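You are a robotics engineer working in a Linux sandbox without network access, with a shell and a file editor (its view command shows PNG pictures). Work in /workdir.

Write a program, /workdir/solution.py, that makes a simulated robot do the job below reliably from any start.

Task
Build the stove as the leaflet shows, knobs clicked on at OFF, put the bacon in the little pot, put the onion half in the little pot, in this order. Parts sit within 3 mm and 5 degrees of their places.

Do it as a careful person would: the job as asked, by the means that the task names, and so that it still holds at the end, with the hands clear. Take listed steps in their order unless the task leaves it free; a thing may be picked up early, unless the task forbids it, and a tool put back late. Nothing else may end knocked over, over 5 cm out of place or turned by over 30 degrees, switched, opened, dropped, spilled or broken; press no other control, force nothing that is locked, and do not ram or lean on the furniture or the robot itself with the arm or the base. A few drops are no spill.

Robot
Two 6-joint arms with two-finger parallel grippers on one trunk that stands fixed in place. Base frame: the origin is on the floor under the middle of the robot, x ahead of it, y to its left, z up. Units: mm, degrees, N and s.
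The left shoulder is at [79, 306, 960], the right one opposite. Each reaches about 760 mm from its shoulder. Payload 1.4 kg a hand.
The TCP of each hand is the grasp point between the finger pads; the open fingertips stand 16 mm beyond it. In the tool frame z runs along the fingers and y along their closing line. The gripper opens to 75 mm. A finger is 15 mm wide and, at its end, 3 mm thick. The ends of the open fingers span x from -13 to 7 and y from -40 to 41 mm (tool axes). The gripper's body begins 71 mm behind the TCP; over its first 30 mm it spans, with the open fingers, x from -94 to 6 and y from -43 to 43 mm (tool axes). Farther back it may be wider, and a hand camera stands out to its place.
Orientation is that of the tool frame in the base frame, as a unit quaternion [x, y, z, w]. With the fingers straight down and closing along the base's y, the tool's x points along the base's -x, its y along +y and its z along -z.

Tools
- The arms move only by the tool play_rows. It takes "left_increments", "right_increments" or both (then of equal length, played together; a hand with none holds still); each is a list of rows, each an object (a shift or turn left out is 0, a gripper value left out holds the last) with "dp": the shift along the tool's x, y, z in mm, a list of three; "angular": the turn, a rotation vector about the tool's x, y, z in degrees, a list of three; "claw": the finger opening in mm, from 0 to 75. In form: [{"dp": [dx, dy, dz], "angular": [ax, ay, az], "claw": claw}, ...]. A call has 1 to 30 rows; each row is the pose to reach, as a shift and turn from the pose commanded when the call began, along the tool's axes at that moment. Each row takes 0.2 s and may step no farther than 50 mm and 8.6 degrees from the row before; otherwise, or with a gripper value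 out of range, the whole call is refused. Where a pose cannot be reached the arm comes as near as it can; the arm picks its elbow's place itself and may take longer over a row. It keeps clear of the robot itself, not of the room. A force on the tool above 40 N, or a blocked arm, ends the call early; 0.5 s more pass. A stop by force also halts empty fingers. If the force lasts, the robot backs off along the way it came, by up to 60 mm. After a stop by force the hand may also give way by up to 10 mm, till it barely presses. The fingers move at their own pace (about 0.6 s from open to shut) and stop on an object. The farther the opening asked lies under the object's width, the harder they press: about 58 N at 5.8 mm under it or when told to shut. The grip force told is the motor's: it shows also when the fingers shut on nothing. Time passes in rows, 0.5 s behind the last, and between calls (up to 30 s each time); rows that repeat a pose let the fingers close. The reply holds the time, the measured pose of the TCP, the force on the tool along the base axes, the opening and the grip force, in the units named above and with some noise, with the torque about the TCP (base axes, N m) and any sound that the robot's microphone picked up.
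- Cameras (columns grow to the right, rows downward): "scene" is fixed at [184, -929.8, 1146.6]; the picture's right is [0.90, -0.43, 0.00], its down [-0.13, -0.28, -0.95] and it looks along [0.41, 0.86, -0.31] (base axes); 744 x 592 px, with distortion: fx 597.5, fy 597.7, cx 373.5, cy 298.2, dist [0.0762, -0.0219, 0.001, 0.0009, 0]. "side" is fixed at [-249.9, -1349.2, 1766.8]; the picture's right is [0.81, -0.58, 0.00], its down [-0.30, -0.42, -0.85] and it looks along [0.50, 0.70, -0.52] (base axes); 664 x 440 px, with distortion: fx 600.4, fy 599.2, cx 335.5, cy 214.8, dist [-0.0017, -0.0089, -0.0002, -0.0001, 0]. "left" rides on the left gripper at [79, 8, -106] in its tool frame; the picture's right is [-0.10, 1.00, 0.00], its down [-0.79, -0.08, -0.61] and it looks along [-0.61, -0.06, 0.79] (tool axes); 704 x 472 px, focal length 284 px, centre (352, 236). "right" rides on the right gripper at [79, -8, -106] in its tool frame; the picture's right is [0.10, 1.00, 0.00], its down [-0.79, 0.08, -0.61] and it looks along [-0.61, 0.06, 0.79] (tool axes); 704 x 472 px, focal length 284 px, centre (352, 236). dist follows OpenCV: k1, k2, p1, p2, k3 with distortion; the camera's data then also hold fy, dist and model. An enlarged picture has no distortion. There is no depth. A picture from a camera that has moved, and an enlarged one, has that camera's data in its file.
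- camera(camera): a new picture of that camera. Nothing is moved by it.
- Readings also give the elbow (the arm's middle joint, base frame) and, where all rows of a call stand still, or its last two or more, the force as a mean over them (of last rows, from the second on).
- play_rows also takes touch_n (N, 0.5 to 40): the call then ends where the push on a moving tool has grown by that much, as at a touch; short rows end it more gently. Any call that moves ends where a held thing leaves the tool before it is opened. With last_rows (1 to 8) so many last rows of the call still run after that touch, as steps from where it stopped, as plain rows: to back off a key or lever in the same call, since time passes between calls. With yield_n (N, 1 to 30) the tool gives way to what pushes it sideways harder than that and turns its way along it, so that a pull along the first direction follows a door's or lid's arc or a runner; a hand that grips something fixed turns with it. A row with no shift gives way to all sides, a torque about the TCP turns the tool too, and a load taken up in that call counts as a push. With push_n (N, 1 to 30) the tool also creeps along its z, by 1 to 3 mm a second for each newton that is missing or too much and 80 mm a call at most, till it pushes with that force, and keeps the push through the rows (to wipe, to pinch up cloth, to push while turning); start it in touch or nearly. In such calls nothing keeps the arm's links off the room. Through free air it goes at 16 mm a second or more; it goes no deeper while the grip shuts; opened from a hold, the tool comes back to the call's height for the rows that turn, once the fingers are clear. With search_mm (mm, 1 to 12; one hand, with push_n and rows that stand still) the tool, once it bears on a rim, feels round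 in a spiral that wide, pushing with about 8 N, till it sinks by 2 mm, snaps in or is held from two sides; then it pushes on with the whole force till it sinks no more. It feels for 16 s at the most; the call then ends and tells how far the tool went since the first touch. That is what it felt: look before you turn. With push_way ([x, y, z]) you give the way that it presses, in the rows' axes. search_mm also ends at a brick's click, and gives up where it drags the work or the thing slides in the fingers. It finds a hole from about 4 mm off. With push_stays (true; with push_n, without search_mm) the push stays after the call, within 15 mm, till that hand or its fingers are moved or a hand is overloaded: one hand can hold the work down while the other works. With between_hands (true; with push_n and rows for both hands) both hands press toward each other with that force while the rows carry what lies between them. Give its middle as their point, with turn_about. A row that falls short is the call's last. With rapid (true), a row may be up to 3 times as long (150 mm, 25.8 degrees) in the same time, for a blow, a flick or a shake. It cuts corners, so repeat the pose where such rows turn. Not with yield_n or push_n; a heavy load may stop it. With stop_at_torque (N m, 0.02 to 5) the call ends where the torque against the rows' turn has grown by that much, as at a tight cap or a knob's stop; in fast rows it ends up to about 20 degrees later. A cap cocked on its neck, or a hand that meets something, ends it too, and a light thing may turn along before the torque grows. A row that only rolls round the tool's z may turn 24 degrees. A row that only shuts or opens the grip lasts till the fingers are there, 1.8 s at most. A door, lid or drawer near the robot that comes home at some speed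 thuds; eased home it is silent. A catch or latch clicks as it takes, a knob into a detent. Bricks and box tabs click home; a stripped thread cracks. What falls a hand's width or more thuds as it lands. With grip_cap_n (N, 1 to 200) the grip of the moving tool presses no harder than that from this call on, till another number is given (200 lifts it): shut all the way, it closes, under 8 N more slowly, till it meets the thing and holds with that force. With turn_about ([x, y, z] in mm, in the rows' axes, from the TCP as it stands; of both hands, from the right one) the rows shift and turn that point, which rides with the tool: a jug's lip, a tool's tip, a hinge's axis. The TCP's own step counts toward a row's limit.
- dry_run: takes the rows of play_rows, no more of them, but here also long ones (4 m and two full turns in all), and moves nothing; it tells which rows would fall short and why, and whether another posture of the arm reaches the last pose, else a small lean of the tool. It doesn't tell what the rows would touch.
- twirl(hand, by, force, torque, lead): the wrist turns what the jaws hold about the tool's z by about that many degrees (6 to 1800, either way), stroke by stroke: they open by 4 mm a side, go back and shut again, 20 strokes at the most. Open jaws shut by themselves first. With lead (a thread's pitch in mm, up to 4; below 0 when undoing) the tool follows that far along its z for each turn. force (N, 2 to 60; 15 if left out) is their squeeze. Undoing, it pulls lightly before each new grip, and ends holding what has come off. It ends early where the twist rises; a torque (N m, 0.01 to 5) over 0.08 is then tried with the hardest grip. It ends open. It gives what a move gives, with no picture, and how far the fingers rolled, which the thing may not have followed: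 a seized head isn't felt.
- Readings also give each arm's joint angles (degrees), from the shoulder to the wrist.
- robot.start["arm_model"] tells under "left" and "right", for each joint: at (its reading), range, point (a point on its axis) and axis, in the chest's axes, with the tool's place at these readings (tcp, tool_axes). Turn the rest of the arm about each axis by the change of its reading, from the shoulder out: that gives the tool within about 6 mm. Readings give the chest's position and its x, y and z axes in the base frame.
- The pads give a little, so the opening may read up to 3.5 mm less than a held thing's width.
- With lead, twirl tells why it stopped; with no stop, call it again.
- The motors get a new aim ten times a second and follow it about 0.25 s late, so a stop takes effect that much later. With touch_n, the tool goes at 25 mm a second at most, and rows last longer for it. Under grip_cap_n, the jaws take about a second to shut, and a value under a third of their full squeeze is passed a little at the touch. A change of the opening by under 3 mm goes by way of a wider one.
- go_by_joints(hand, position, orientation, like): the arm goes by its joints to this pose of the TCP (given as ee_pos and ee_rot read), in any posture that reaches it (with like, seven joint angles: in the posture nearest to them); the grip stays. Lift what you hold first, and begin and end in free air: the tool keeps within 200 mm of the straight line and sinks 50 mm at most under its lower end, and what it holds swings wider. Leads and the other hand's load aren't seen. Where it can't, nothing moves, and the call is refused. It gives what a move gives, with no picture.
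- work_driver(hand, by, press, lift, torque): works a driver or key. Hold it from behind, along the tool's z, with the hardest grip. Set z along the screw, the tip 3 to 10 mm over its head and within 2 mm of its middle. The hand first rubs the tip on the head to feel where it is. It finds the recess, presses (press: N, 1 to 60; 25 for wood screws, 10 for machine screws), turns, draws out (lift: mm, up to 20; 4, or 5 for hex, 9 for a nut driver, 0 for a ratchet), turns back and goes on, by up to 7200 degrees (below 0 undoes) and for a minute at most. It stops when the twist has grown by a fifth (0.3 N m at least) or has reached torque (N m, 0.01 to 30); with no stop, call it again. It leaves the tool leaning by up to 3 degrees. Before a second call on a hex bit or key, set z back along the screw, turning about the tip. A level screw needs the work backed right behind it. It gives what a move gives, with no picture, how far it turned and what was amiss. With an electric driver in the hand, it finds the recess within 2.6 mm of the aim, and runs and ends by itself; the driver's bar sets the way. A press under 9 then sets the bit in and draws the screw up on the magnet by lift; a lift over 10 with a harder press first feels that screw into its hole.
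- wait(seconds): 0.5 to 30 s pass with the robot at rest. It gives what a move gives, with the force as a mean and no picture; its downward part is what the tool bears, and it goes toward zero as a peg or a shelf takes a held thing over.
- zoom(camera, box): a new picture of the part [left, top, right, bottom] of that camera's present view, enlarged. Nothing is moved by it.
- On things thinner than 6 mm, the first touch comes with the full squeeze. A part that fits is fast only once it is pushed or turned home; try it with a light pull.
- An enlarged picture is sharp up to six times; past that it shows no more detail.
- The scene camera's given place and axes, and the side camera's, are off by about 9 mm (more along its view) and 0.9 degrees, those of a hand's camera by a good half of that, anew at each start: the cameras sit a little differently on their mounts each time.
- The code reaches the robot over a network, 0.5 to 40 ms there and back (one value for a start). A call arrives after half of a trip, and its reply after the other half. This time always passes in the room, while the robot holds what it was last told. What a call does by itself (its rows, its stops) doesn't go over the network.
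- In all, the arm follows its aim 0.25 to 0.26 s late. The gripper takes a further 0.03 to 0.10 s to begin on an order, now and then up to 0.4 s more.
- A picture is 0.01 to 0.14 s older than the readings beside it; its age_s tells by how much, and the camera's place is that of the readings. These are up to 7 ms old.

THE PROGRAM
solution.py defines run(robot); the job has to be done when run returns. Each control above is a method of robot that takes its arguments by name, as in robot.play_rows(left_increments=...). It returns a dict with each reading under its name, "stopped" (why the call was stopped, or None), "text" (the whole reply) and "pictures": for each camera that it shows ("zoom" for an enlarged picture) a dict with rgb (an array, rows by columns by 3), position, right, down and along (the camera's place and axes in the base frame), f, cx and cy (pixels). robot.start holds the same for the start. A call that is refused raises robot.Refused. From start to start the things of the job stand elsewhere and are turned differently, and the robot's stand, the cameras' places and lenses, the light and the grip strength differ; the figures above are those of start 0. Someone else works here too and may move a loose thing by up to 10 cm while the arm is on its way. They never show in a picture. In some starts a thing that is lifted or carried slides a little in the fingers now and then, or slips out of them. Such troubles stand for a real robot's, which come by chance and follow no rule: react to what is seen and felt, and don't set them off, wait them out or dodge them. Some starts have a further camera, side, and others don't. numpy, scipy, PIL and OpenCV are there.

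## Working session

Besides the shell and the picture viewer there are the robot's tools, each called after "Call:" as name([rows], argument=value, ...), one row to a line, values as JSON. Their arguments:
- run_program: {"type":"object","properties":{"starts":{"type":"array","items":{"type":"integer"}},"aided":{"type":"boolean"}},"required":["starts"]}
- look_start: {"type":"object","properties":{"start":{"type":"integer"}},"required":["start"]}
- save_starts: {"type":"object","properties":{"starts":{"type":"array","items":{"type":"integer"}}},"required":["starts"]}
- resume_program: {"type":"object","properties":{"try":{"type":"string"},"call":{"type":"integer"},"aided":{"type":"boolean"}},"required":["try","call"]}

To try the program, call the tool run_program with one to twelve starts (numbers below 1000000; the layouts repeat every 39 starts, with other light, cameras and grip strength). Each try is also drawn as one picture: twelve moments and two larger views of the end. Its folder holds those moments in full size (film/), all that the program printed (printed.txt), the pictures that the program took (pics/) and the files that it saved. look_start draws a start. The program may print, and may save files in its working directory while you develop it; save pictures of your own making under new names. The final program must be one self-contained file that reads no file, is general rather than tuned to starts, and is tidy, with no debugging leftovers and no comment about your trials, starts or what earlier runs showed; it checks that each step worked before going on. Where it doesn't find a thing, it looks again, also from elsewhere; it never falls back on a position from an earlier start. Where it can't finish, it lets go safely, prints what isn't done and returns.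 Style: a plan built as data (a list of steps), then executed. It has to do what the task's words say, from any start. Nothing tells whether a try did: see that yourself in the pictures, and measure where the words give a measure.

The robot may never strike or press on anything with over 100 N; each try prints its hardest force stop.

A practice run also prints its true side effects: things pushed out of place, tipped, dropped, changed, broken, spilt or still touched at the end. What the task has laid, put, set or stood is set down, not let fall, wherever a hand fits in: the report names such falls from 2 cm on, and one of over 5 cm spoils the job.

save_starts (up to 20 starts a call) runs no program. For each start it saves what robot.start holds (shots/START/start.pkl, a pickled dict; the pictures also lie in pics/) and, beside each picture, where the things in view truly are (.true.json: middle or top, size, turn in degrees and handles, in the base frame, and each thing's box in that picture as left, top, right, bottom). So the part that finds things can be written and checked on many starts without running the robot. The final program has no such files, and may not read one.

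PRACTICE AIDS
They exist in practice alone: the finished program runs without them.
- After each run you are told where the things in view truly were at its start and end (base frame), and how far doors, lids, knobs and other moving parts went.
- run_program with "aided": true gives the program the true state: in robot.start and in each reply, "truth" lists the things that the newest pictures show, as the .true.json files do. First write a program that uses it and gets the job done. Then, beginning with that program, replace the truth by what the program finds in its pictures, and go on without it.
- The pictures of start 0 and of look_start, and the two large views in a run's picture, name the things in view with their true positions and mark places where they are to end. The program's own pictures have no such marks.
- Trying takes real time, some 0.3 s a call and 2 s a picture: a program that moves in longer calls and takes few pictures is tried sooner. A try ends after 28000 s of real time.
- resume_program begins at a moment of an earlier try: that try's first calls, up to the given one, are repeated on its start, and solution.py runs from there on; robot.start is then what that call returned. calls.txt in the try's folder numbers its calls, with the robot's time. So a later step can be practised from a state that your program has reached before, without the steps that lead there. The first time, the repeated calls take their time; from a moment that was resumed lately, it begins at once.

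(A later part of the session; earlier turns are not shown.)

```bash
cd /workdir && cat src/30_vision_core.py src/35_colours.py src/40_kinematics.py src/45_gripper.py
```

```text
# ---------------------------------------------------------------- fitting shapes to pictures

class View:
    """A picture with its camera. frame is the camera's pose: x right, y down, z along the view."""

    def __init__(self, picture, frame=None, blind=None):
        self.rgb = np.ascontiguousarray(picture["rgb"])
        self.f, self.centre = picture["f"], np.array([picture["cx"], picture["cy"]])
        if picture.get("dist") is not None:
            lens = np.array([[self.f, 0, picture["cx"]], [0, picture.get("fy", self.f), picture["cy"]], [0, 0, 1]])
            ideal = np.array([[self.f, 0, picture["cx"]], [0, self.f, picture["cy"]], [0, 0, 1]])
            self.rgb = cv2.undistort(self.rgb, lens, np.asarray(picture["dist"], float), None, ideal)
        self.frame = camera_frame(picture) if frame is None else frame
        self.size = np.array(self.rgb.shape[1::-1])
        self.blind = np.zeros(self.rgb.shape[:2], np.uint8) if blind is None else blind
        self.tones = np.log(self.rgb.astype(np.float32) + DARKNESS) @ TONE_AXES
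        self.blurred, self.colours = {}, None

    def pixels(self, points):
        """Pixels of points that are given in the camera's own axes."""
        return points[..., :2] / np.maximum(points[..., 2:], 1.0) * self.f + self.centre - HALF_PIXEL

    def project(self, points):
        return self.pixels(carry(inverse(self.frame), points))

    def rays(self, pixels):
        flat = (np.asarray(pixels, float) - self.centre + HALF_PIXEL) / self.f
        return np.concatenate([flat, np.ones_like(flat[..., :1])], -1) @ self.frame[:3, :3].T

    def on_level(self, pixels, height):
        rays = self.rays(pixels)
        return self.frame[:3, 3] + rays * (height - self.frame[2, 3]) / np.minimum(rays[..., 2:], -1e-3)

    def shows(self, pixels, margin=2):
        inside = ((pixels >= margin) & (pixels <= self.size - 1 - margin)).all(-1)
        whole = np.clip(np.round(pixels), 0, self.size - 1).astype(int)
        return inside & (self.blind[whole[..., 1], whole[..., 0]] == 0)

    def smooth(self, sigma):
        sigma = round(2 * sigma) / 2
        if sigma not in self.blurred:
            self.blurred[sigma] = cv2.GaussianBlur(self.rgb.astype(np.float32) + DARKNESS, (0, 0), max(sigma, 0.5))
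        return self.blurred[sigma]

    def contour(self, bodies, others=()):
        """The visible edges of bodies, a list of (shape, pose), in the base frame."""
        eye, rows = self.frame[:3, 3], []
        for i, (shape, frame) in enumerate(bodies):
            part = shape.contour(carry(inverse(frame), eye))
            part[:, :9] = (part[:, :9].reshape(-1, 3) @ frame[:3, :3].T).reshape(-1, 9)
            part[:, :3] += frame[:3, 3]
            local = carry(inverse(self.frame), part[:, :3])
            part = part[(local[:, 2] > 20) & self.shows(self.pixels(local))]
            for other, place in [*bodies[:i], *bodies[i + 1:], *others]:
                back = inverse(place)
                part = part[~other.hides(carry(back, part[:, :3]), carry(back, eye))]
            rows.append(part)
        return np.vstack(rows)

    def edge_geometry(self, rows):
        """For contour rows: pixels, unit normals there, and pixels along the normal for each mm of shift."""
        local = carry(inverse(self.frame), rows[:, :3])
        sheet = np.cross(local, rows[:, 3:6] @ self.frame[:3, :3])
        sheet /= np.maximum(np.linalg.norm(sheet[:, :2], axis=1, keepdims=True), 1e-9)
        rate = (sheet * self.f / local[:, 2:]) @ self.frame[:3, :3].T
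        flip = np.where((rate * rows[:, 6:9]).sum(1, keepdims=True) < 0, -1.0, 1.0)
        return self.pixels(local), sheet[:, :2] * flip, rate * flip

    def edge_strength(self, pixels, normals, step, count):
        """How much the picture changes across the normals, at count steps to either side."""
        line = pixels[:, None] + normals[:, None] * step * np.arange(-count - 1, count + 2)[:, None]
        aside = normals[:, None, ::-1] * [1, -1] * step * 1.5
        image = self.smooth(0.7 * step)
        samples = [cv2.remap(image, (line + k * aside).astype(np.float32), None, cv2.INTER_LINEAR,
                             borderMode=cv2.BORDER_REPLICATE) for k in (-1, 0, 1)]
        mean = sum(samples) / 3
        level = 0.75 * maximum_filter(mean, (1, 9, 1))[:, 1:-1]
        across = np.linalg.norm((mean[:, 2:] - mean[:, :-2]) / level @ TONE_AXES, axis=2)
        along = np.linalg.norm((samples[2] - samples[0])[:, 1:-1] / level @ TONE_AXES, axis=2) / 1.5
        return np.maximum(across - along, 0) * self.shows(line[:, 1:-1], 1)

    def edge_peaks(self, pixels, normals, step, count):
        """Offsets (px) of the edges near each sample, and how far each is to be believed (0 to 1)."""
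        g = self.edge_strength(pixels, normals, step, count + 2)
        left, mid, right = g[:, 1:-3], g[:, 2:-2], g[:, 3:-1]
        peak = (mid > left) & (mid >= right) & (left > 0) & (right > 0)
        fine = np.clip(0.5 * (left - right) / np.minimum(left - 2 * mid + right, -1e-6), -0.5, 0.5)
        sharp = np.maximum(mid - 0.6 * np.minimum(g[:, :-4], g[:, 4:]), 0)
        belief = peak * sharp ** 2 / (sharp ** 2 + FAINT_EDGE ** 2) * (0.6 + 0.4 * np.minimum(sharp / 0.4, 1))
        return (np.arange(-count, count + 1) + fine) * step, belief


TONE_AXES = np.array([[0.58, 1.2, 0.7], [0.58, 0.0, -1.4], [0.58, -1.2, 0.7]], np.float32)
DARKNESS, FAINT_EDGE = 14, 0.045
HALF_PIXEL = 0.5


def camera_frame(picture):
    axes = np.array([picture["right"], picture["down"], picture["along"]]).T
    return pose(Rotation.from_matrix(axes).as_matrix(), picture["position"])


def spread(mm, degrees):
    """Covariance of a step from its standard deviations (numbers, or one for each axis)."""
    return np.diag(np.r_[np.broadcast_to(mm, 3), np.broadcast_to(degrees, 3)] ** 2.0)


Fit = namedtuple("Fit", "frame score count covariance")


def refine(views, bodies, frame, prior, others=(), reach=3.0, start=None):
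    """Move a group of bodies, given as (shape, pose in the group), from frame onto the edges in the views.

    prior is the covariance of the step from frame; reach (mm) is how far off the edges may lie.
    """
    current = frame if start is None else start
    stiffness = np.linalg.inv(prior)
    widths = [reach * 0.5 ** k for k in range(8) if reach * 0.5 ** k > 0.3] + [0.25]
    for width in widths:
        placed = [(shape, current @ inner) for shape, inner in bodies]
        found = []
        for view in views:
            rows = view.contour(placed, others)
            if len(rows) < 8:
                continue
            pixels, normals, rate = view.edge_geometry(rows)
            scale = np.median(np.linalg.norm(rate, axis=1))
            sigma = max(width * scale, 0.7)
            step = max(1.0, min(sigma / 2, 0.5 * scale))
            offsets, belief = view.edge_peaks(pixels, normals, step, int(3 * sigma / step) + 2)
            jacobian = np.c_[rate, np.radians(np.cross(rows[:, :3] - current[:3, 3], rate))]
            found.append((jacobian / sigma, offsets / sigma, belief, rows[:, 9]))
        if not found:
            return Fit(frame, 0.0, 0, prior)
        gone, step = difference(current, frame), np.zeros(6)
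        for _ in range(6):
            normal, pull, matched = stiffness.copy(), -stiffness @ gone, 0.0
            for jacobian, offsets, belief, weights in found:
                near = belief * np.exp(-0.5 * (offsets - (jacobian @ step)[:, None]) ** 2)
                total = near.sum(1)
                trust = weights * total / (total + 0.25) * SAMPLE_WORTH
                normal += (jacobian.T * trust) @ jacobian
                pull += jacobian.T @ (trust * (near * offsets).sum(1) / (total + 1e-9))
                matched += weights @ near.max(1)
            step = np.linalg.solve(normal, pull)
        current = nudged(current, step)
    count = sum(weights.sum() for *_, weights in found)
    return Fit(current, matched / max(count, 40), count, np.linalg.inv(normal))


SAMPLE_WORTH = 0.5


def edge_field(tones):
    """For each pixel, a vector at twice the angle of the edge there; it is 1 long at a clear edge."""
    gx, gy = (cv2.Sobel(cv2.GaussianBlur(tones, (0, 0), 0.6), cv2.CV_32F, *d, scale=0.25) for d in ((1, 0), (0, 1)))
    xx, yy, xy = (gx * gx).sum(2), (gy * gy).sum(2), (gx * gy).sum(2)
    return np.dstack([xx - yy, 2 * xy]) / (xx + yy + 0.15 ** 2)[..., None]


def slide(view, bodies, frames, reach, others=(), grain=1.0, keep=3):
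    """Try each of the frames at all shifts across the view within reach (mm); give the best as (score, frame)."""
    middle = carry(inverse(view.frame), frames[0][:3, 3])
    scale = view.f / max(middle[2], 40.0)
    cell = max(1.0, grain * scale)
    size = np.round(view.size / cell).astype(int)
    seen = cv2.resize((view.blind == 0).astype(np.float32), tuple(size), interpolation=cv2.INTER_AREA) > 0.99
    field = edge_field(cv2.resize(view.tones, tuple(size), interpolation=cv2.INTER_AREA)) * seen[..., None]
    far = int(reach * scale / cell) + 1
    field = cv2.copyMakeBorder(field.astype(np.float32), far, far, far, far, cv2.BORDER_CONSTANT)
    windows = np.lib.stride_tricks.sliding_window_view(field, (2 * far + 1, 2 * far + 1), (0, 1))
    grid = np.mgrid[-far:far + 1, -far:far + 1]
    penalty = 0.06 * (grid ** 2).sum(0) / far ** 2
    results = []
    for frame in frames:
        rows = view.contour([(shape, frame @ inner) for shape, inner in bodies], others)
        if len(rows) < 8:
            continue
        pixels, normals, _ = view.edge_geometry(rows)
        col, row = np.clip((pixels + 0.5) * size / view.size, 0, size - 1).astype(int).T
        wanted = np.c_[normals[:, 0] ** 2 - normals[:, 1] ** 2, 2 * normals[:, 0] * normals[:, 1]] * rows[:, 9:]
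        scores = np.tensordot(wanted.astype(np.float32), windows[row, col], 2) / (rows[:, 9].sum() + 10) - penalty
        tops = np.argwhere(scores >= cv2.dilate(scores, np.ones((5, 5))))
        for top in sorted(tops, key=lambda t: -scores[tuple(t)])[:keep]:
            local = carry(inverse(view.frame), frame[:3, 3])
            moved = local + np.r_[(top[::-1] - far) * cell * local[2] / view.f, 0]
            results.append((scores[tuple(top)], pose(frame[:3, :3], carry(view.frame, moved))))
    return sorted(results, key=lambda result: -result[0])[:keep]


# ---------------------------------------------------------------- telling things by their colours

# Tones (brightness, warmth, pinkness) less those of the wood round about, with their spreads.
COLOURS = {
    "board": ((0.1, -0.02, -0.014), (0.35, 0.11, 0.018)),
    "table": ((-0.1, 0.02, 0.014), (0.35, 0.11, 0.018)),
    "black": ((-1.25, -0.45, 0.065), (0.4, 0.12, 0.03)),
    "grey": ((-0.1, -0.4, 0.045), (0.35, 0.1, 0.03)),
    "white": ((0.8, -0.42, 0.04), (0.3, 0.1, 0.035)),
    "cream": ((0.2, -0.2, -0.03), (0.4, 0.08, 0.025)),
    "brass": ((-0.45, 0.52, -0.22), (0.45, 0.2, 0.07)),
    "red": ((-0.6, 0.2, 0.25), (0.45, 0.2, 0.09)),
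    "brown": ((-1.0, -0.2, 0.125), (0.35, 0.11, 0.03)),
}
PLAIN_WOOD, WOOD_SPREAD = np.float32([8.5, 0.5, -0.09]), np.float32([0.7, 0.085, 0.035])


def colour_maps(view):
    """For each colour, how surely each pixel has it, whatever the light and the camera's cast."""
    if view.colours is None:
        tones = cv2.GaussianBlur(view.tones, (0, 0), 1)
        small, wood = tones[::8, ::8], PLAIN_WOOD.copy()
        wood[1] = np.clip(np.percentile(small[..., 1], 88), 0.35, 0.75)
        for _ in range(3):
            share = np.exp(-0.5 * (((small - wood) / WOOD_SPREAD) ** 2).sum(2, keepdims=True)) + 1e-9
            wood = (small * share).sum((0, 1)) / share.sum()
        near = cv2.GaussianBlur(np.dstack([small * share, share]), (0, 0), view.f / 45) + 0.02 * np.r_[wood, 1]
        tones = tones - cv2.resize((near[..., :3] / near[..., 3:]).astype(np.float32), tuple(view.size))
        odds = {name: (1 + (((tones - np.float32(mean)) / np.float32(width)) ** 2).sum(2) / 8) ** -6
                for name, (mean, width) in COLOURS.items()}
        total = sum(odds.values()) + 0.002
        view.colours = {name: value / total for name, value in odds.items()}
    return view.colours


def colour_match(views, probes, origins, yaws):
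    """How well the views bear out a thing, from 0 to 1, by yaw and by the rows and columns of its origins.

    probes lists (points, colours); colours that begin with "not" are to be absent.
    """
    match = np.ones((len(yaws), *origins.shape[:2]))
    for points, colours in probes:
        sums = np.zeros((*match.shape, 2))
        for view in views:
            free = np.float32(view.blind == 0)
            share = sum(colour_maps(view)[name] for name in colours.split() if name != "not")
            image = np.dstack([free * (1 - share if colours.startswith("not") else share), free])
            local = carry(inverse(view.frame), origins).astype(np.float32)[:, :, None]
            nearness = np.minimum((300 / np.linalg.norm(local, axis=3)) ** 3, 1.5)
            for total, yaw in zip(sums, yaws):
                pixels = view.pixels(local + np.float32(points @ rot_z(yaw).T @ view.frame[:3, :3]))
                samples = cv2.remap(image, np.float32(pixels).reshape(len(origins), -1, 2), None, cv2.INTER_NEAREST)
                total += samples.reshape(pixels.shape).mean(2) * nearness
        match *= (sums[..., 0] + 0.003) / (sums[..., 1] + 0.03)
    return match


def floor_grid(low, high, step):
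    """Points of a grid between two corners, as rows by columns by (x, y)."""
    return np.dstack(np.meshgrid(*[np.arange(a, b, step) for a, b in zip(low, high)], indexing="ij"))


def outline_match(views, outline, origins, yaws):
    """How well the views bear out a level outline, given by its corners, in the same form as colour_match."""
    step = origins[1, 0, 0] - origins[0, 0, 0]
    size = int(np.abs(outline[:, :2]).max() / step * 1.2)
    corner = origins[0, 0, :2] - size * step
    grid = floor_grid(corner, origins[-1, -1, :2] + (size + 0.5) * step, step)
    grid = np.dstack([grid, np.full(grid.shape[:2], origins[0, 0, 2] + outline[0, 2])])
    sums = np.zeros((*grid.shape[:2], 3), np.float32)
    for view in views:
        pixels = view.project(grid)
        seen = cv2.erode(np.uint8(view.shows(pixels)), np.ones((5, 5)))
        tones = cv2.GaussianBlur(view.tones, (0, 0), 1)
        field = edge_field(cv2.remap(tones, np.float32(pixels), None, cv2.INTER_LINEAR))
        nearness = np.minimum((350 / np.linalg.norm(grid - view.frame[:3, 3], axis=2)) ** 3, 1)
        sums += np.dstack([field, np.ones_like(seen)]) * (seen * nearness)[..., None]
    field = cv2.GaussianBlur(sums[..., :2] / (sums[..., 2:] + 0.3), (0, 0), 0.7)
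    matches = []
    for yaw in yaws:
        pattern, corners = np.zeros((2 * size + 1, 2 * size + 1, 2), np.float32), outline @ rot_z(yaw).T
        for ends in zip(corners, np.roll(corners, 1, 0)):
            angle = -2 * math.radians(heading(ends[1] - ends[0]))
            cv2.line(pattern, *(np.round(np.array(ends)[:, 1::-1] / step).astype(int) + size),
                     (math.cos(angle), math.sin(angle)))
        matches.append(cv2.matchTemplate(field, pattern, cv2.TM_CCORR) / (pattern ** 2).sum())
    return np.array(matches)


def likely_places(matches, origins, yaws, keep):
    """The best few (match, pose) for a thing, from its matches on a grid of origins."""
    tops = np.argwhere(matches >= maximum_filter(matches, (3, 7, 7), mode=("wrap", "nearest", "nearest")))
    tops = tops[np.argsort(-matches[tuple(tops.T)])[:keep]]
    return [(matches[k, i, j], pose(rot_z(yaws[k]), origins[i, j])) for k, i, j in tops]
# ---------------------------------------------------------------- the arm's geometry

SIDES = {"left": 1, "right": -1}
SHOULDER = np.array([60.0, 300.0, 960.0])
SHOULDER_LINK, UPPER_ARM, FOREARM, WRIST_LINK, FOREARM_BEND = 20.0, 264.0, 252.24, 74.0, 103.76
WRIST_TO_TCP = np.array([44.0, 0.0, 166.3])
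STRETCHED = FOREARM_BEND - 90
LOWEST = np.array([-145.0, -85.0, STRETCHED + 25, -85.0, 6.0, -115.0])
HIGHEST = np.array([170.0, 115.0, 165.0, 85.0, 174.0, 115.0])


def shoulder(side):
    return SHOULDER * [1, side, 1]


def chain(side, joints):
    """The tool's pose, and a point on each joint's axis with that axis."""
    swing = rot_z(-side * joints[0])
    points = [shoulder(side), shoulder(side) + swing[:, 0] * SHOULDER_LINK]
    points.append(points[1] + swing @ rot_y(joints[1])[:, 2] * UPPER_ARM)
    points.append(points[2] + swing @ rot_y(joints[1] + joints[2] - FOREARM_BEND)[:, 0] * FOREARM)
    pitched = swing @ rot_y(joints[1] + joints[2] + joints[3])
    points += [points[3] + pitched[:, 2] * WRIST_LINK] * 2
    rotation = pitched @ rot_x(-side * (joints[4] - 90)) @ rot_z(-side * joints[5])
    axes = [-side * UP, *[swing[:, 1]] * 3, -side * pitched[:, 0], -side * rotation[:, 2]]
    return pose(rotation, points[4] + rotation @ WRIST_TO_TCP), np.array(points), np.array(axes)


def forward(side, joints):
    return chain(side, joints)[0]


def jacobian(side, joints, point):
    """How a point that rides with the tool shifts and turns for each degree of each joint."""
    _, points, axes = chain(side, joints)
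    return np.c_[np.radians(np.cross(axes, point - points)), axes].T


def backward(side, tools):
    """Joint angles for one tool pose or an array of them. Out of reach, the elbow comes out below STRETCHED."""
    rotation = tools[..., :3, :3]
    wrist = tools[..., :3, 3] - rotation @ WRIST_TO_TCP - shoulder(side)
    swing = np.arctan2(wrist[..., 1], wrist[..., 0])
    cos, sin = np.cos(swing)[..., None], np.sin(swing)[..., None]
    out = cos * rotation[..., 0, :] + sin * rotation[..., 1, :]
    across = cos * rotation[..., 1, :] - sin * rotation[..., 0, :]
    pitch = np.arctan2(out[..., 2], rotation[..., 2, 2]) % (2 * math.pi)
    sway, roll = -np.arcsin(np.clip(across[..., 2], -1, 1)), np.arctan2(across[..., 0], across[..., 1])
    far = np.hypot(wrist[..., 0], wrist[..., 1]) - SHOULDER_LINK - WRIST_LINK * np.sin(pitch)
    high = wrist[..., 2] - WRIST_LINK * np.cos(pitch)
    bend = (far ** 2 + high ** 2 - UPPER_ARM ** 2 - FOREARM ** 2) / (2 * UPPER_ARM * FOREARM)
    elbow = np.arccos(np.clip(bend, -1, 1))
    lift = np.arctan2(far, high) - np.arctan2(FOREARM * np.sin(elbow), UPPER_ARM + FOREARM * np.cos(elbow))
    joints = np.degrees(np.stack([-side * swing, lift, elbow, pitch - lift - elbow, -side * sway, -side * roll], -1))
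    joints[..., 2] -= 100 * np.maximum(bend - 1, 0)
    return joints + [0, 0, STRETCHED, -STRETCHED, 90, 0]


def spare_travel(joints):
    """Degrees left to the nearest joint limit; below zero where a pose cannot be reached."""
    return np.minimum(joints - LOWEST, HIGHEST - joints).min(-1)


def weight_torques(side, joints):
    """Torques (N m) on the joints from the arm's own weight."""
    tool, points, axes = chain(side, joints)
    places = [points[1:3].mean(0), points[2:4].mean(0), points[3], points[4], carry(tool, [-44, 0, -120])]
    torques = np.zeros(6)
    for place, weight, last in zip(places, (11.8, 9.8, 3.9, 3.9, 8.8), (2, 3, 4, 5, 6)):
        torques[:last] += (axes[:last] * np.cross(UP, place - points[:last])).sum(1) * weight / 1000
    return torques


def load_torques(side, joints, point):
    """Torques (N m) on the joints from each newton that hangs at a point of the tool."""
    tool, points, axes = chain(side, joints)
    return (axes * np.cross(UP, carry(tool, point) - points)).sum(1) / 1000


# ---------------------------------------------------------------- the gripper

# A finger's corners in the tool frame, with y counted from its pad.
FINGER_FRONT = np.array([(6, 0, 14.1), (6, 2.6, 14.1), (5.6, 7.6, -11.9), (6.6, 23.5, -52.9)])
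FINGER_BACK = np.array([(-6.8, 0, 14.1), (-43.5, 1.7, -28.2), (-95, 0, -53)])
OPEN = 75.0


def on_finger(points, width, side):
    return (np.asarray(points, float) + [0, width / 2, 0]) * [1, side, 1]


def finger_edges(width):
    """The edges of both fingers that the hand's camera sees."""
    shape, facing = Shape(1.5), (1, 0, -1)
    for side in (-1, 1):
        corners = on_finger(np.vstack([FINGER_BACK[1::-1], FINGER_FRONT]), width, side)
        for i in range(5):
            shape.line(corners[i], corners[i + 1], facing, facing, spacing=0.7 if i == 2 else None)
    return shape


def gripper_mask(view, tool, width):
    """The pixels that the hand itself covers."""
    hulls = [[(x, y, z) for x, z in ((8, -61), (8, -100), (-95, -72), (-95, -100)) for y in (-62, 62)]]
    for side in (-1, 1):
        waist = [FINGER_FRONT[2], (6, 0, -12), (-30, 0, -12)]
        hulls.append(on_finger([*FINGER_FRONT[:2], FINGER_BACK[0], *waist], width, side))
        hulls.append(on_finger([*waist, FINGER_FRONT[3], (6, 0, -62), (6, 23, -72), *FINGER_BACK[1:], (-95, 0, -62)],
                               width, side))
    mask = np.ones(view.rgb.shape[:2], np.uint8)
    for hull in hulls:
        pixels = np.clip(view.project(carry(tool, hull)), -20000, 20000).astype(np.int32)
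        cv2.fillConvexPoly(mask, cv2.convexHull(pixels), 0)
    return (cv2.distanceTransform(mask, cv2.DIST_L2, 3) < view.f / 90 + 1).astype(np.uint8)


def camera_mount(picture, nominal, width):
    """The camera's true pose in the tool frame, from where the open fingers show in its picture."""
    view, fingers = View(picture, nominal), [(finger_edges(width), HOME)]
    depths = [pose(None, nominal[:3, 2] * depth) for depth in range(-12, 13, 3)]
    fits = [refine([view], fingers, HOME, spread(5, 0.4), reach=1.5, start=frame)
            for _, frame in slide(view, fingers, depths, 14, grain=0.5, keep=4)]
    best = max(fits, key=lambda fit: fit.score)
    return best.score, inverse(best.frame) @ nominal


def hand_points(width):
    """Rows of point (tool frame) and padding that stand for the hand with its camera."""
    rows = []
    for side, z in itertools.product((-1, 1), (16, 12, 8, *range(3, -54, -7))):
        thickness = np.interp(-z, -FINGER_FRONT[1:, 2], FINGER_FRONT[1:, 1])
        back = np.interp(-z, (-16, 28, 41, 53), (-6.8, -43.5, -62, -95))
        section = [(x, thickness, z) for x in np.linspace(6, back, 1 + math.ceil((6 - back) / 14))]
        rows += [(*point, 0.0) for point in on_finger([*section, (6, 0, z), (back, 0, z)], width, side)]
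    rows += [(x, y, -66, 6) for x in (2, -44, -90) for y in range(-56, 57, 16)]
    rows += [(x, 0, -113, 12) for x in (20, 40, 60)]
    rows += [(87 + x, y, -111 + z, 6) for x, z in ((-16, -2), (16, 2), (2, -16), (-2, 16)) for y in (-19, 0, 19)]
    return np.array(rows + [(-44, 0, z, 40) for z in (-110, -166, -240)] + [(-95, 0, -180, 45)])
```

```bash
cd /workdir && cat src/50_arm.py src/55_scene.py
```

```text
# ---------------------------------------------------------------- where the arms truly are

class Calibration:
    """A Kalman filter for the stove's place and for all that the motors' readings leave out.

    Each arm has 24 numbers: joint offsets, its footing, its tool's fitting, and offsets that hold for the
    present posture alone. Every sight of the stove corrects them, and the stove's top defines the level.
    """

    LASTING = [1, 1, 1, 3.5, 2.8, 2.8] + [6, 5, 2, 0.3, 1.0, 0.3] + [0.5, 0.5, 0.5, 0.2, 0.2, 0.15]
    PASSING = np.array([0.07, 0.06, 0.06, 0.1, 0.1, 0.09])
    STOVE_DOUBT = np.array([100.0, 100.0, 10.0, 20.0])

    def __init__(self):
        self.state = np.zeros(52)
        self.covariance = np.diag(np.r_[self.STOVE_DOUBT, np.tile(np.r_[self.LASTING, self.PASSING], 2)] ** 2)

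    @staticmethod
    def share(side):
        return slice(4, 28) if side > 0 else slice(28, 52)

    def errors(self, side):
        return self.state[self.share(side)].reshape(4, 6)

    @property
    def stove(self):
        return pose(rot_z(self.state[3]), self.state[:3])

    def put_stove(self, frame):
        """Forget where the stove stood and start from this pose."""
        self.state[:4] = *frame[:3, 3], yaw_of(frame)
        self.covariance[:4] = self.covariance[:, :4] = 0
        self.covariance[:4, :4] = np.diag(self.STOVE_DOUBT ** 2)

    def moved(self, side, travel):
        kept = 0.95 * math.exp(-travel / 25)
        passing = slice(self.share(side).stop - 6, self.share(side).stop)
        self.state[passing] *= kept
        self.covariance[passing] *= kept
        self.covariance[:, passing] *= kept
        self.covariance[passing, passing] += (1 - kept ** 2) * np.diag(self.PASSING ** 2)

    def sensitivity(self, view):
        """How the stove's pose as the view places it, less its estimate, changes with each number."""
        arm, point = view.arm, self.state[:3]
        joints = view.angles + arm.offsets
        tool, by_joints = arm.pose_of(joints), jacobian(arm.side, joints, point)
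        result = np.zeros((6, 52))
        result[[0, 1, 2, 5], [0, 1, 2, 3]] = -1
        by_footing, by_fitting = lever(np.eye(3), point - shoulder(arm.side)), lever(tool[:3, :3], point - tool[:3, 3])
        result[:, self.share(arm.side)] = np.hstack([by_joints, by_footing, by_fitting, by_joints])
        return result

    def doubt(self, view):
        """Covariance of where the stove will show in the view."""
        rates = self.sensitivity(view)
        return rates @ self.covariance @ rates.T

    def absorb(self, view, fit):
        seen, before = inverse(view.frame) @ fit.frame, self.state.copy()
        for _ in range(3):
            miss, rates = difference(view.arm.place(view).frame @ seen, self.stove), self.sensitivity(view)
            gain = self.covariance @ rates.T @ np.linalg.inv(rates @ self.covariance @ rates.T + 4 * fit.covariance)
            self.state = before - gain @ (miss - rates @ (self.state - before))
        self.covariance -= gain @ rates @ self.covariance
        self.covariance = (self.covariance + self.covariance.T) / 2
        view.arm.place(view)


# ---------------------------------------------------------------- moving an arm

class Trouble(Exception):
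    """A step did not go as planned; the arm has to draw back and look again."""


class Arm:
    """One arm, steered joint by joint so that each joint's friction, play and sag can be made up for."""

    FRICTION, FRICTION_PER_TORQUE = np.array([0.3, 0.24, 0.33, 0.62, 0.67, 0.72]), np.array([0, 0.11, 0.09, 0.3, 0, 0])
    BIAS = np.array([0.0, -0.14, -0.14, -0.04, 0.0, 0.0])
    PLAY = np.array([0.17, 0.05, 0.01, 0.02, 0.08, 0.06])
    SAG = np.array([0.0, 0.06, 0.0, 0.72, 0.68, 0.0])
    GIVE = np.array([0.72, 0.72, 0.72, 5.7, 5.7, 5.7])
    LEAST_STEP = np.array([0.12, 0.35, 0.5, 0.4, 0.3, 0.4])

    def __init__(self, robot, hand, calibration):
        self.robot, self.hand, self.side, self.calibration = robot, hand, SIDES[hand], calibration
        self.held, self.grip, self.heard, self.shunned = None, HOME, "", []
        self.slack, self.trim = np.zeros(6), np.zeros(6)
        self.order = self.motors = backward(self.side, self.reading(robot.start))
        self.width = robot.start[hand + "_width"]
        picture = robot.start["pictures"][hand]
        self.nominal_mount = inverse(self.reading(robot.start)) @ camera_frame(picture)
        self.mount_score, self.mount = camera_mount(picture, self.nominal_mount, self.width)

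    def reading(self, reply):
        return pose(Rotation.from_quat(reply[self.hand + "_ee_rot"]).as_matrix(), reply[self.hand + "_ee_pos"])

    def turned_to(self, motors):
        self.slack = np.clip(self.slack - (motors - self.motors), -self.PLAY, self.PLAY)
        self.motors = motors

    @property
    def offsets(self):
        errors = self.calibration.errors(self.side)
        return errors[0] + errors[3]

    def burden(self, joints, push=0.0):
        """Torques from the held part's weight, and from pushing it down with so many newtons."""
        weight = self.held.kind.weight if self.held else 0.0
        return (weight - push) * load_torques(self.side, joints, self.grip[:3, 3])

    @property
    def angles(self):
        return self.motors + self.slack + self.SAG * (weight_torques(self.side, self.motors) + self.burden(self.motors))

    @property
    def joints(self):
        return self.angles + self.offsets

    @property
    def tool(self):
        return self.pose_of(self.joints)

    def ends(self):
        errors, foot = self.calibration.errors(self.side), pose(None, shoulder(self.side))
        return nudged(foot, errors[1]) @ inverse(foot), nudged(HOME, errors[2])

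    def pose_of(self, joints):
        footing, fitting = self.ends()
        return footing @ forward(self.side, joints) @ fitting

    def joints_for(self, tools):
        footing, fitting = self.ends()
        return backward(self.side, inverse(footing) @ tools @ inverse(fitting))

    def spare(self, joints):
        return spare_travel(joints - self.offsets)

    def nearly(self, tool, pivot=None, least_bend=25):
        """Joints for a pose, with the tool leant outward, about itself or a pivot, by as much as it takes to reach."""
        about = shift(*tool[:3, 3] if pivot is None else pivot)
        axis = np.cross(unit((about[:3, 3] - shoulder(self.side)) * [1, 1, 0]), UP)
        angles = np.linspace(0, 35 if pivot is None else 50, 350)
        leans = np.tile(HOME, (len(angles), 1, 1))
        leans[:, :3, :3] = Rotation.from_rotvec(np.outer(angles, axis), True).as_matrix()
        joints = self.joints_for(about @ leans @ inverse(about) @ tool) - self.offsets
        lacking = np.maximum(STRETCHED + least_bend - joints[:, 2], 0) + np.maximum(joints[:, 3] - HIGHEST[3], 0)
        return np.clip(joints[np.argmin(lacking)], LOWEST, HIGHEST) + self.offsets

    def stance(self, azimuth, distance, height, tilt, twist, pivot=None):
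        """Joints for an easy pose given from the shoulder, with angles counted away from the other arm.

        To see a pivot that lies far away, the hand leans about it and backs off till the view is steep enough.
        """
        place = shoulder(self.side) * [1, 1, 0] + rot_z(self.side * azimuth) @ [distance, 0, height]
        tool = pose(pointing(self.side * (azimuth + twist), tilt), place)
        if pivot is None:
            return self.nearly(tool, None, 36)

        def sight(joints):
            return carry(self.pose_of(joints), self.mount[:3, 3]) - pivot

        return min((self.nearly(shift(z=back) @ tool, pivot, 36) for back in range(0, 201, 25)),
                   key=lambda joints: length(sight(joints)) / 900 - unit(sight(joints))[2])

    def straight(self, tool, first, last, way=UP):
        """Joint waypoints on a line from a pose, from one distance along it to another."""
        distances = np.linspace(first, last, 2 + int(abs(last - first) / 15))
        return [self.nearly(shift(*way * distance) @ tool) for distance in distances]

    def aimed(self, point, target):
        """Joints that bring a point of the tool to a target by the shoulder and the wrist alone."""
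        joints, used = self.joints, [1, 3, 4]
        for _ in range(3):
            now = carry(self.pose_of(joints), point)
            joints[used] += np.linalg.solve(jacobian(self.side, joints, now)[:3, used], target - now)
        return joints

    def blend(self, motors, tool):
        """Take in a reading of the joints and one of the tool's pose."""
        rates = jacobian(self.side, motors, tool[:3, 3])
        miss = difference(tool, forward(self.side, motors))
        self.turned_to(motors + np.linalg.solve(rates.T @ rates + np.eye(6), rates.T @ miss))

    def call(self, control, **arguments):
        """Use a control that moves the arm, and take in the readings that it gives."""
        try:
            reply = control(**arguments)
        except self.robot.Refused as refusal:
            raise Trouble(f"the {self.hand} arm cannot move: {refusal}") from refusal
        before = self.motors
        self.blend(np.delete(reply[self.hand + "_joint angles"], 2), self.reading(reply))
        self.calibration.moved(self.side, np.abs(self.motors - before).sum())
        self.width = reply[self.hand + "_width"]
        self.heard += str(reply.get("heard", ""))
        self.reply = reply  #DBG
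        return reply

    def anchor(self, motors):
        """Give the arm an order in absolute terms, from which all later rows count."""
        motors = np.clip(motors, LOWEST, HIGHEST)
        tool = forward(self.side, motors)
        reply = self.call(self.robot.go_by_joints, hand=self.hand, like=np.insert(motors, 2, 0.0).tolist(),
                          position=tool[:3, 3].tolist(),
                          orientation=Rotation.from_matrix(tool[:3, :3]).as_quat().tolist())
        self.order = self.motors if reply["stopped"] else motors

    def rows_between(self, start, end):
        """The joint orders after start up to end, in steps that a row can take."""
        step = difference(forward(self.side, end), forward(self.side, start))
        if length(step[:3]) < 49.5 and length(step[3:]) < 8.5:
            return [end]
        middle = (start + end) / 2
        return self.rows_between(start, middle) + self.rows_between(middle, end)

    def send(self, orders, claw, **options):
        """Send joint orders as the rows of one call; give why it was stopped, if it was."""
        moves = [inverse(forward(self.side, self.order)) @ forward(self.side, order) for order in orders]
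        rows = [{"dp": move[:3, 3].tolist(), "angular": turn_of(move[:3, :3]).tolist()} for move in moves]
        if claw is not None:
            rows[0]["claw"] = float(claw)
        reply = self.call(self.robot.play_rows, **{self.hand + "_increments": rows}, **options)
        debug_play(self, reply)  #DBG
        if fell_short := re.search(r"as far as the arm can: row (\d+)", reply["text"]):
            self.order = [self.order, *orders][int(fell_short[1]) - 1]
            self.anchor(self.order)
            return "out of reach"
        self.order = self.motors if reply["stopped"] else orders[-1]
        return reply["stopped"]

    def play(self, orders, claw=None, endings=None, **options):
        """Play joint orders, one for each row. endings are the rows to add where a call ends on that order.

        An arm that merely rests behind its last order may be called blocked. That drops the order, and with it
        the pull that bears the load, so it is given again at once.
        """
        rows = []
        for order, following, ending in itertools.zip_longest(orders, orders[1:], endings or ()):
            rows += self.rows_between(rows[-1] if rows else self.order, order)
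            if following is not None and len(rows) + len(self.rows_between(order, following)) <= 27:
                continue
            rows += ending or []
            stopped = self.send(rows, claw, **options)
            resting = re.search(rf"row {len(rows)} .*blocked", stopped or "")
            if resting and self.lead_share(rows[-1], self.motors) < 1.25:
                stopped = self.send(rows[-1:], None, rapid=True)
                stopped = None if "blocked" in (stopped or "") else stopped
            if stopped:
                raise Trouble(f"the {self.hand} arm did not get there: {stopped}")
            rows = []

    def lead_share(self, order, motors):
        """How far an order lies ahead of the motors, as a share of the most that the controller takes."""
        ahead = difference(forward(self.side, order), forward(self.side, motors))
        return max(length(ahead[:3]) / 92, length(ahead[3:]) / 13.8)

    def follow(self, path, rest=1, push=0.0, **options):
        """Follow joint angles row by row, each joint ordered ahead by what its load and its friction will take.

        Where that is far ahead, a call ends on an order that only bears the load.
        """
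        now, ways, orders, endings = self.joints, np.zeros(6), [], []
        for joints in path + path[-1:] * rest:
            moving = (np.sign(joints - now) * ways > 0) | (np.abs(joints - now) > 0.4 * self.LEAST_STEP)
            ways, now = np.where(moving, np.sign(joints - now), ways), np.where(moving, joints, now)
            torques = weight_torques(self.side, now) + self.burden(now)
            motors = now - self.offsets - self.SAG * torques + np.where(ways, ways * self.PLAY, -self.slack)
            lead = self.BIAS + self.trim - self.GIVE * self.burden(now, push)
            bearing = motors + lead / max(1.0, self.lead_share(motors + lead, motors))
            orders.append(bearing + ways * (self.FRICTION + self.FRICTION_PER_TORQUE * np.abs(torques)))
            endings.append([orders[-1], orders[-1], bearing] * int(self.lead_share(orders[-1], motors) > 0.6))
        self.play(orders, endings=endings, **options)
        self.slack = np.where(ways, -ways * self.PLAY, self.slack)
        self.calibration.moved(self.side, np.abs(np.diff(path, axis=0)).sum())
        debug_follow(self, motors, ways, path, push)  #DBG

    def correct(self, joints):
        """Make a small move in free air; what the joints stay behind is added to the next orders."""
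        asked = np.abs(joints - self.joints) > 0.4 * self.LEAST_STEP
        self.follow([joints])
        behind = np.clip((joints - self.joints) * asked, -2, 2)
        self.trim = self.trim + 0.8 * (behind - np.clip(behind, -0.12, 0.12))

    def timed(self, waypoints, pace):
        """Rows along joint waypoints at pace mm a row, starting and ending gently.

        The nearer the elbow is to its stretch, the slower it has to turn, or it swings past its reading.
        """
        dense = np.vstack([np.linspace(a, b, 2 + int(np.abs(b - a).max() / 3), endpoint=False)
                           for a, b in zip(waypoints, waypoints[1:])] + [waypoints[-1]])
        tools = [forward(self.side, joints) for joints in dense]
        steps = np.array([difference(a, b) for a, b in zip(tools[1:], tools)])
        steps = np.maximum(np.linalg.norm(steps[:, :3], axis=1), 5.8 * np.linalg.norm(steps[:, 3:], axis=1))
        for_elbow = np.abs(np.diff(300 / np.maximum(dense[:, 2] - STRETCHED, 8)))
        rows = np.r_[0, np.cumsum(np.maximum(steps / pace, for_elbow) + 1e-6)]
        speeds = np.arange(math.ceil(rows[-1] + 1.5)) + 0.5
        speeds = np.minimum(np.minimum(speeds, speeds[::-1]) / 1.8, 1)
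        marks = np.cumsum(speeds) / speeds.sum() * rows[-1]
        marks = np.r_[marks, np.full(3 * (dense[-1, 2] < 40), rows[-1])]
        return list(np.stack([np.interp(marks, rows, column) for column in dense.T], 1))

    def glide(self, *legs, **options):
        """Move along legs, each given as (joint waypoints, pace)."""
        path = [self.joints]
        for waypoints, pace in legs:
            path += self.timed([path[-1], *waypoints], pace)
        self.follow(path[1:], **options)

    def place(self, view):
        view.frame = self.pose_of(view.angles + self.offsets) @ self.mount
        return view

    def look(self, at=None, size=None):
        """A picture from the hand: all of its view, or size mm round a point."""
        if size is None:
            reply = self.robot.camera(camera=self.hand)
        else:
            lens = self.robot.start["pictures"][self.hand]
            whole = np.array(lens["rgb"].shape[1::-1])
            local = carry(inverse(self.tool @ self.mount), at)
            half = whole / 2 * np.clip(lens["f"] * size / max(local[2], 1.0) / whole[1], 1 / 6, 1)
            middle = np.clip(local[:2] / max(local[2], 1.0) * lens["f"] + whole / 2, half, whole - half)
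            box = np.r_[middle - half, middle + half].round().astype(int).tolist()
            reply = self.robot.zoom(camera=self.hand, box=box)
        picture = reply["pictures"][self.hand if size is None else "zoom"]
        self.blend(self.motors, camera_frame(picture) @ inverse(self.nominal_mount))
        view = View(picture)
        view.arm, view.angles = self, self.angles
        view.blind = gripper_mask(self.place(view), self.tool, self.width)
        debug_look(self, view, picture, reply)  #DBG
        return view


# ---------------------------------------------------------------- what stands where

ROBOT_BLOCKS = [Block(shift(39), 866, (125, 434), 10)] + [
    Block(pose(None, shoulder(side)), 100, radius=70) for side in SIDES.values()]
WORKTOP = 740.0
FAR = (3000.0, 3000.0)


class Thing:
    """A part: loose, with its pose in the base frame, or built in, with its pose on the stove."""

    def __init__(self, kind, frame):
        self.kind, self.frame = kind, frame


def beside(block, points):
    """How far points lie outside a block's outline, and how high above its top."""
    local = carry(inverse(block.frame), points)
    outside = np.abs(local[..., :2]) - block.half
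    distance = np.linalg.norm(np.maximum(outside, 0), axis=-1) + np.minimum(outside.max(-1), 0) - block.radius
    return np.abs(distance) - block.wall if block.wall else distance, local[..., 2] - block.top


def placed(blocks, frame):
    return [block._replace(frame=frame @ block.frame) for block in blocks]


def gaps(blocks, tools, points, enough=30.0):
    """The gap between each block and points (with their padding) that ride with each of the tool poses."""
    world = points[:, :3] @ tools[:, :3, :3].transpose(0, 2, 1) + tools[:, None, :3, 3]
    result = np.full((len(blocks), len(tools)), enough)
    x, y, z = world.transpose(2, 0, 1).astype(np.float32)
    margin = (points[:, 3] + enough).astype(np.float32)
    for row, block in zip(result, blocks):
        (a, b, c), (cx, cy, cz) = block.frame[:3, 2].tolist(), block.frame[:3, 3].tolist()
        size = math.hypot(*block.half) + block.radius + block.wall + margin + 40 * math.hypot(a, b)
        near = ((np.abs(x - cx) < size) & (np.abs(y - cy) < size)
                & (a * x + b * y + c * z < a * cx + b * cy + c * cz + block.top + margin))
        which, point = np.nonzero(near)
        np.minimum.at(row, which, np.maximum(*beside(block, world[which, point])) - points[point, 3])
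    return result


class Scene:
    """All that the robot knows of the table."""

    def __init__(self, calibration):
        self.calibration, self.boards, self.loose, self.built = calibration, [], [], []

    @property
    def stove(self):
        return self.calibration.stove

    @property
    def table(self):
        return self.stove[2, 3] - STOVE_HEIGHT

    @property
    def pot(self):
        return next(thing for thing in self.built if thing.kind is POT)

    def things(self, *without):
        """Kind and pose in the base frame of each part."""
        return ([(thing.kind, thing.frame) for thing in self.loose if thing not in without]
                + [(thing.kind, self.stove @ thing.frame) for thing in self.built if thing not in without])

    def build_in(self, thing, seat):
        self.loose.remove(thing)
        self.built.append(thing)
        thing.frame = seat

    def lacking(self, name=None):
        """How many parts, or how many of that name, are not known."""
        known = [kind.name for kind, _ in self.things()]
        return sum(number - known.count(kinds[0].name) for kinds, number in PARTS if name in (None, kinds[0].name))

    def taken(self, kind, frame):
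        """Whether a known part is in the way of one that would lie there."""
        return any(length((place - frame)[:2, 3]) < 0.82 * (other.radius + kind.radius)
                   for other, place in self.things()
                   if other.name == kind.name or place[2, 3] + other.height > frame[2, 3] + 4)

    def bodies(self, *without):
        return [(kind.shape, frame) for kind, frame in self.things(*without)]

    def extent(self):
        """Two corners of the part of the table that the stove and the boards take up."""
        corners = np.vstack([carry(self.stove, rectangle(*STOVE_HALF, 0))]
                            + [carry(board, rectangle(*BOARD_HALF, 0)) for board in self.boards])
        return corners.min(0)[:2], corners.max(0)[:2]

    def blocks(self, without=None):
        """All obstacles. The hand stays in front of the leaflet and the clutter, and near the boards."""
        low, high = self.extent()
        blocks = ROBOT_BLOCKS + placed(STOVE_BLOCKS, self.stove) + [
            Block(HOME, self.table, FAR),
            Block(pose(rot_y(-63), (high[0] + 25, 0, self.table)), 0, FAR),
            Block(pose(rot_x(90), (0, high[1] + 170, 0)), 0, FAR),
            Block(pose(rot_x(-90), (0, low[1] - 300, 0)), 0, FAR)]
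        for board in self.boards:
            blocks += placed(BOARD_BLOCKS, board)
        for kind, frame in self.things(without):
            blocks += placed(kind.blocks, frame)
        return blocks

    def ledges(self):
        """The level faces over the table on which a part may lie: the boards, the stove and what is built on it."""
        built = [Block(self.stove @ thing.frame, POT_FLOOR if thing.kind is POT else thing.kind.height,
                       radius=thing.kind.radius) for thing in self.built if thing.kind.name not in FOOD]
        return [BOARD_BLOCKS[0]._replace(frame=at) for at in self.boards] + placed(STOVE_BLOCKS, self.stove) + built

    def grounded(self, places):
        """Points on the surface at these places (x, y)."""
        points = np.concatenate([places, np.full_like(places[..., :1], self.table)], -1)
        for ledge in self.ledges():
            points[..., 2] = np.where(beside(ledge, points)[0] < 0, ledge.frame[2, 3] + ledge.top, points[..., 2])
        return points

    def rests(self, kind, place, yaw):
        """The poses in which a part may lie about there: flat, or leaning on a board's edge."""
        round_about = self.grounded(place[:2] + np.vstack([circle(11, 0), 0 * UP])[:, :2])
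        frames = [pose(rot_z(yaw), (*place[:2], level)) for level in np.unique(round_about[:, 2])]
        for ledge in self.ledges()[:len(self.boards)]:
            distance, *steps = beside(ledge, np.r_[place[:2], 0] + np.eye(4, 3, -1)[:3])[0]
            outward = unit(np.r_[np.array(steps) - distance, 0])
            profile = kind.shape.edges[:, :3] @ np.c_[outward @ rot_z(yaw), UP]
            extent = -profile[profile[:, 1] < BOARD_HEIGHT - 1, 0].min()
            for lean in range(3, 40) if -8 < distance < extent + 3 else ():
                away, height = (profile @ rot_z(lean)[:2, :2]).T
                if (height[away < -np.clip(distance, 2, extent - 3)] - height.min() > BOARD_HEIGHT - 0.3).all():
                    rotation = turn(np.cross(UP, outward) * lean) @ rot_z(yaw)
                    frames.append(pose(rotation, (*place[:2], self.table - height.min())))
                    break
        return frames

    def free_spots(self, thing):
        """Flat places between and on the boards where a part can be set down for a while."""
        low, high = self.extent()
        radius = thing.kind.radius
        spots = self.grounded(floor_grid(low + [radius - 35, radius], high - radius, 30).reshape(-1, 2))
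        rim = self.grounded(spots[:, None, :2] + circle(radius + 6, 0)[:, :2])
        free = (np.ptp(rim[..., 2], axis=1) < 1) & (spots[:, 2] < self.table + 2 * BOARD_HEIGHT)
        for block in self.blocks(thing):
            distance, height = beside(block, spots)
            free &= (distance > radius + (14 if thing.kind is not POT else 26)) | (height > -1) | (
                (height > -BOARD_HEIGHT - 1) & (distance > radius + 6))
        return spots[free]
```

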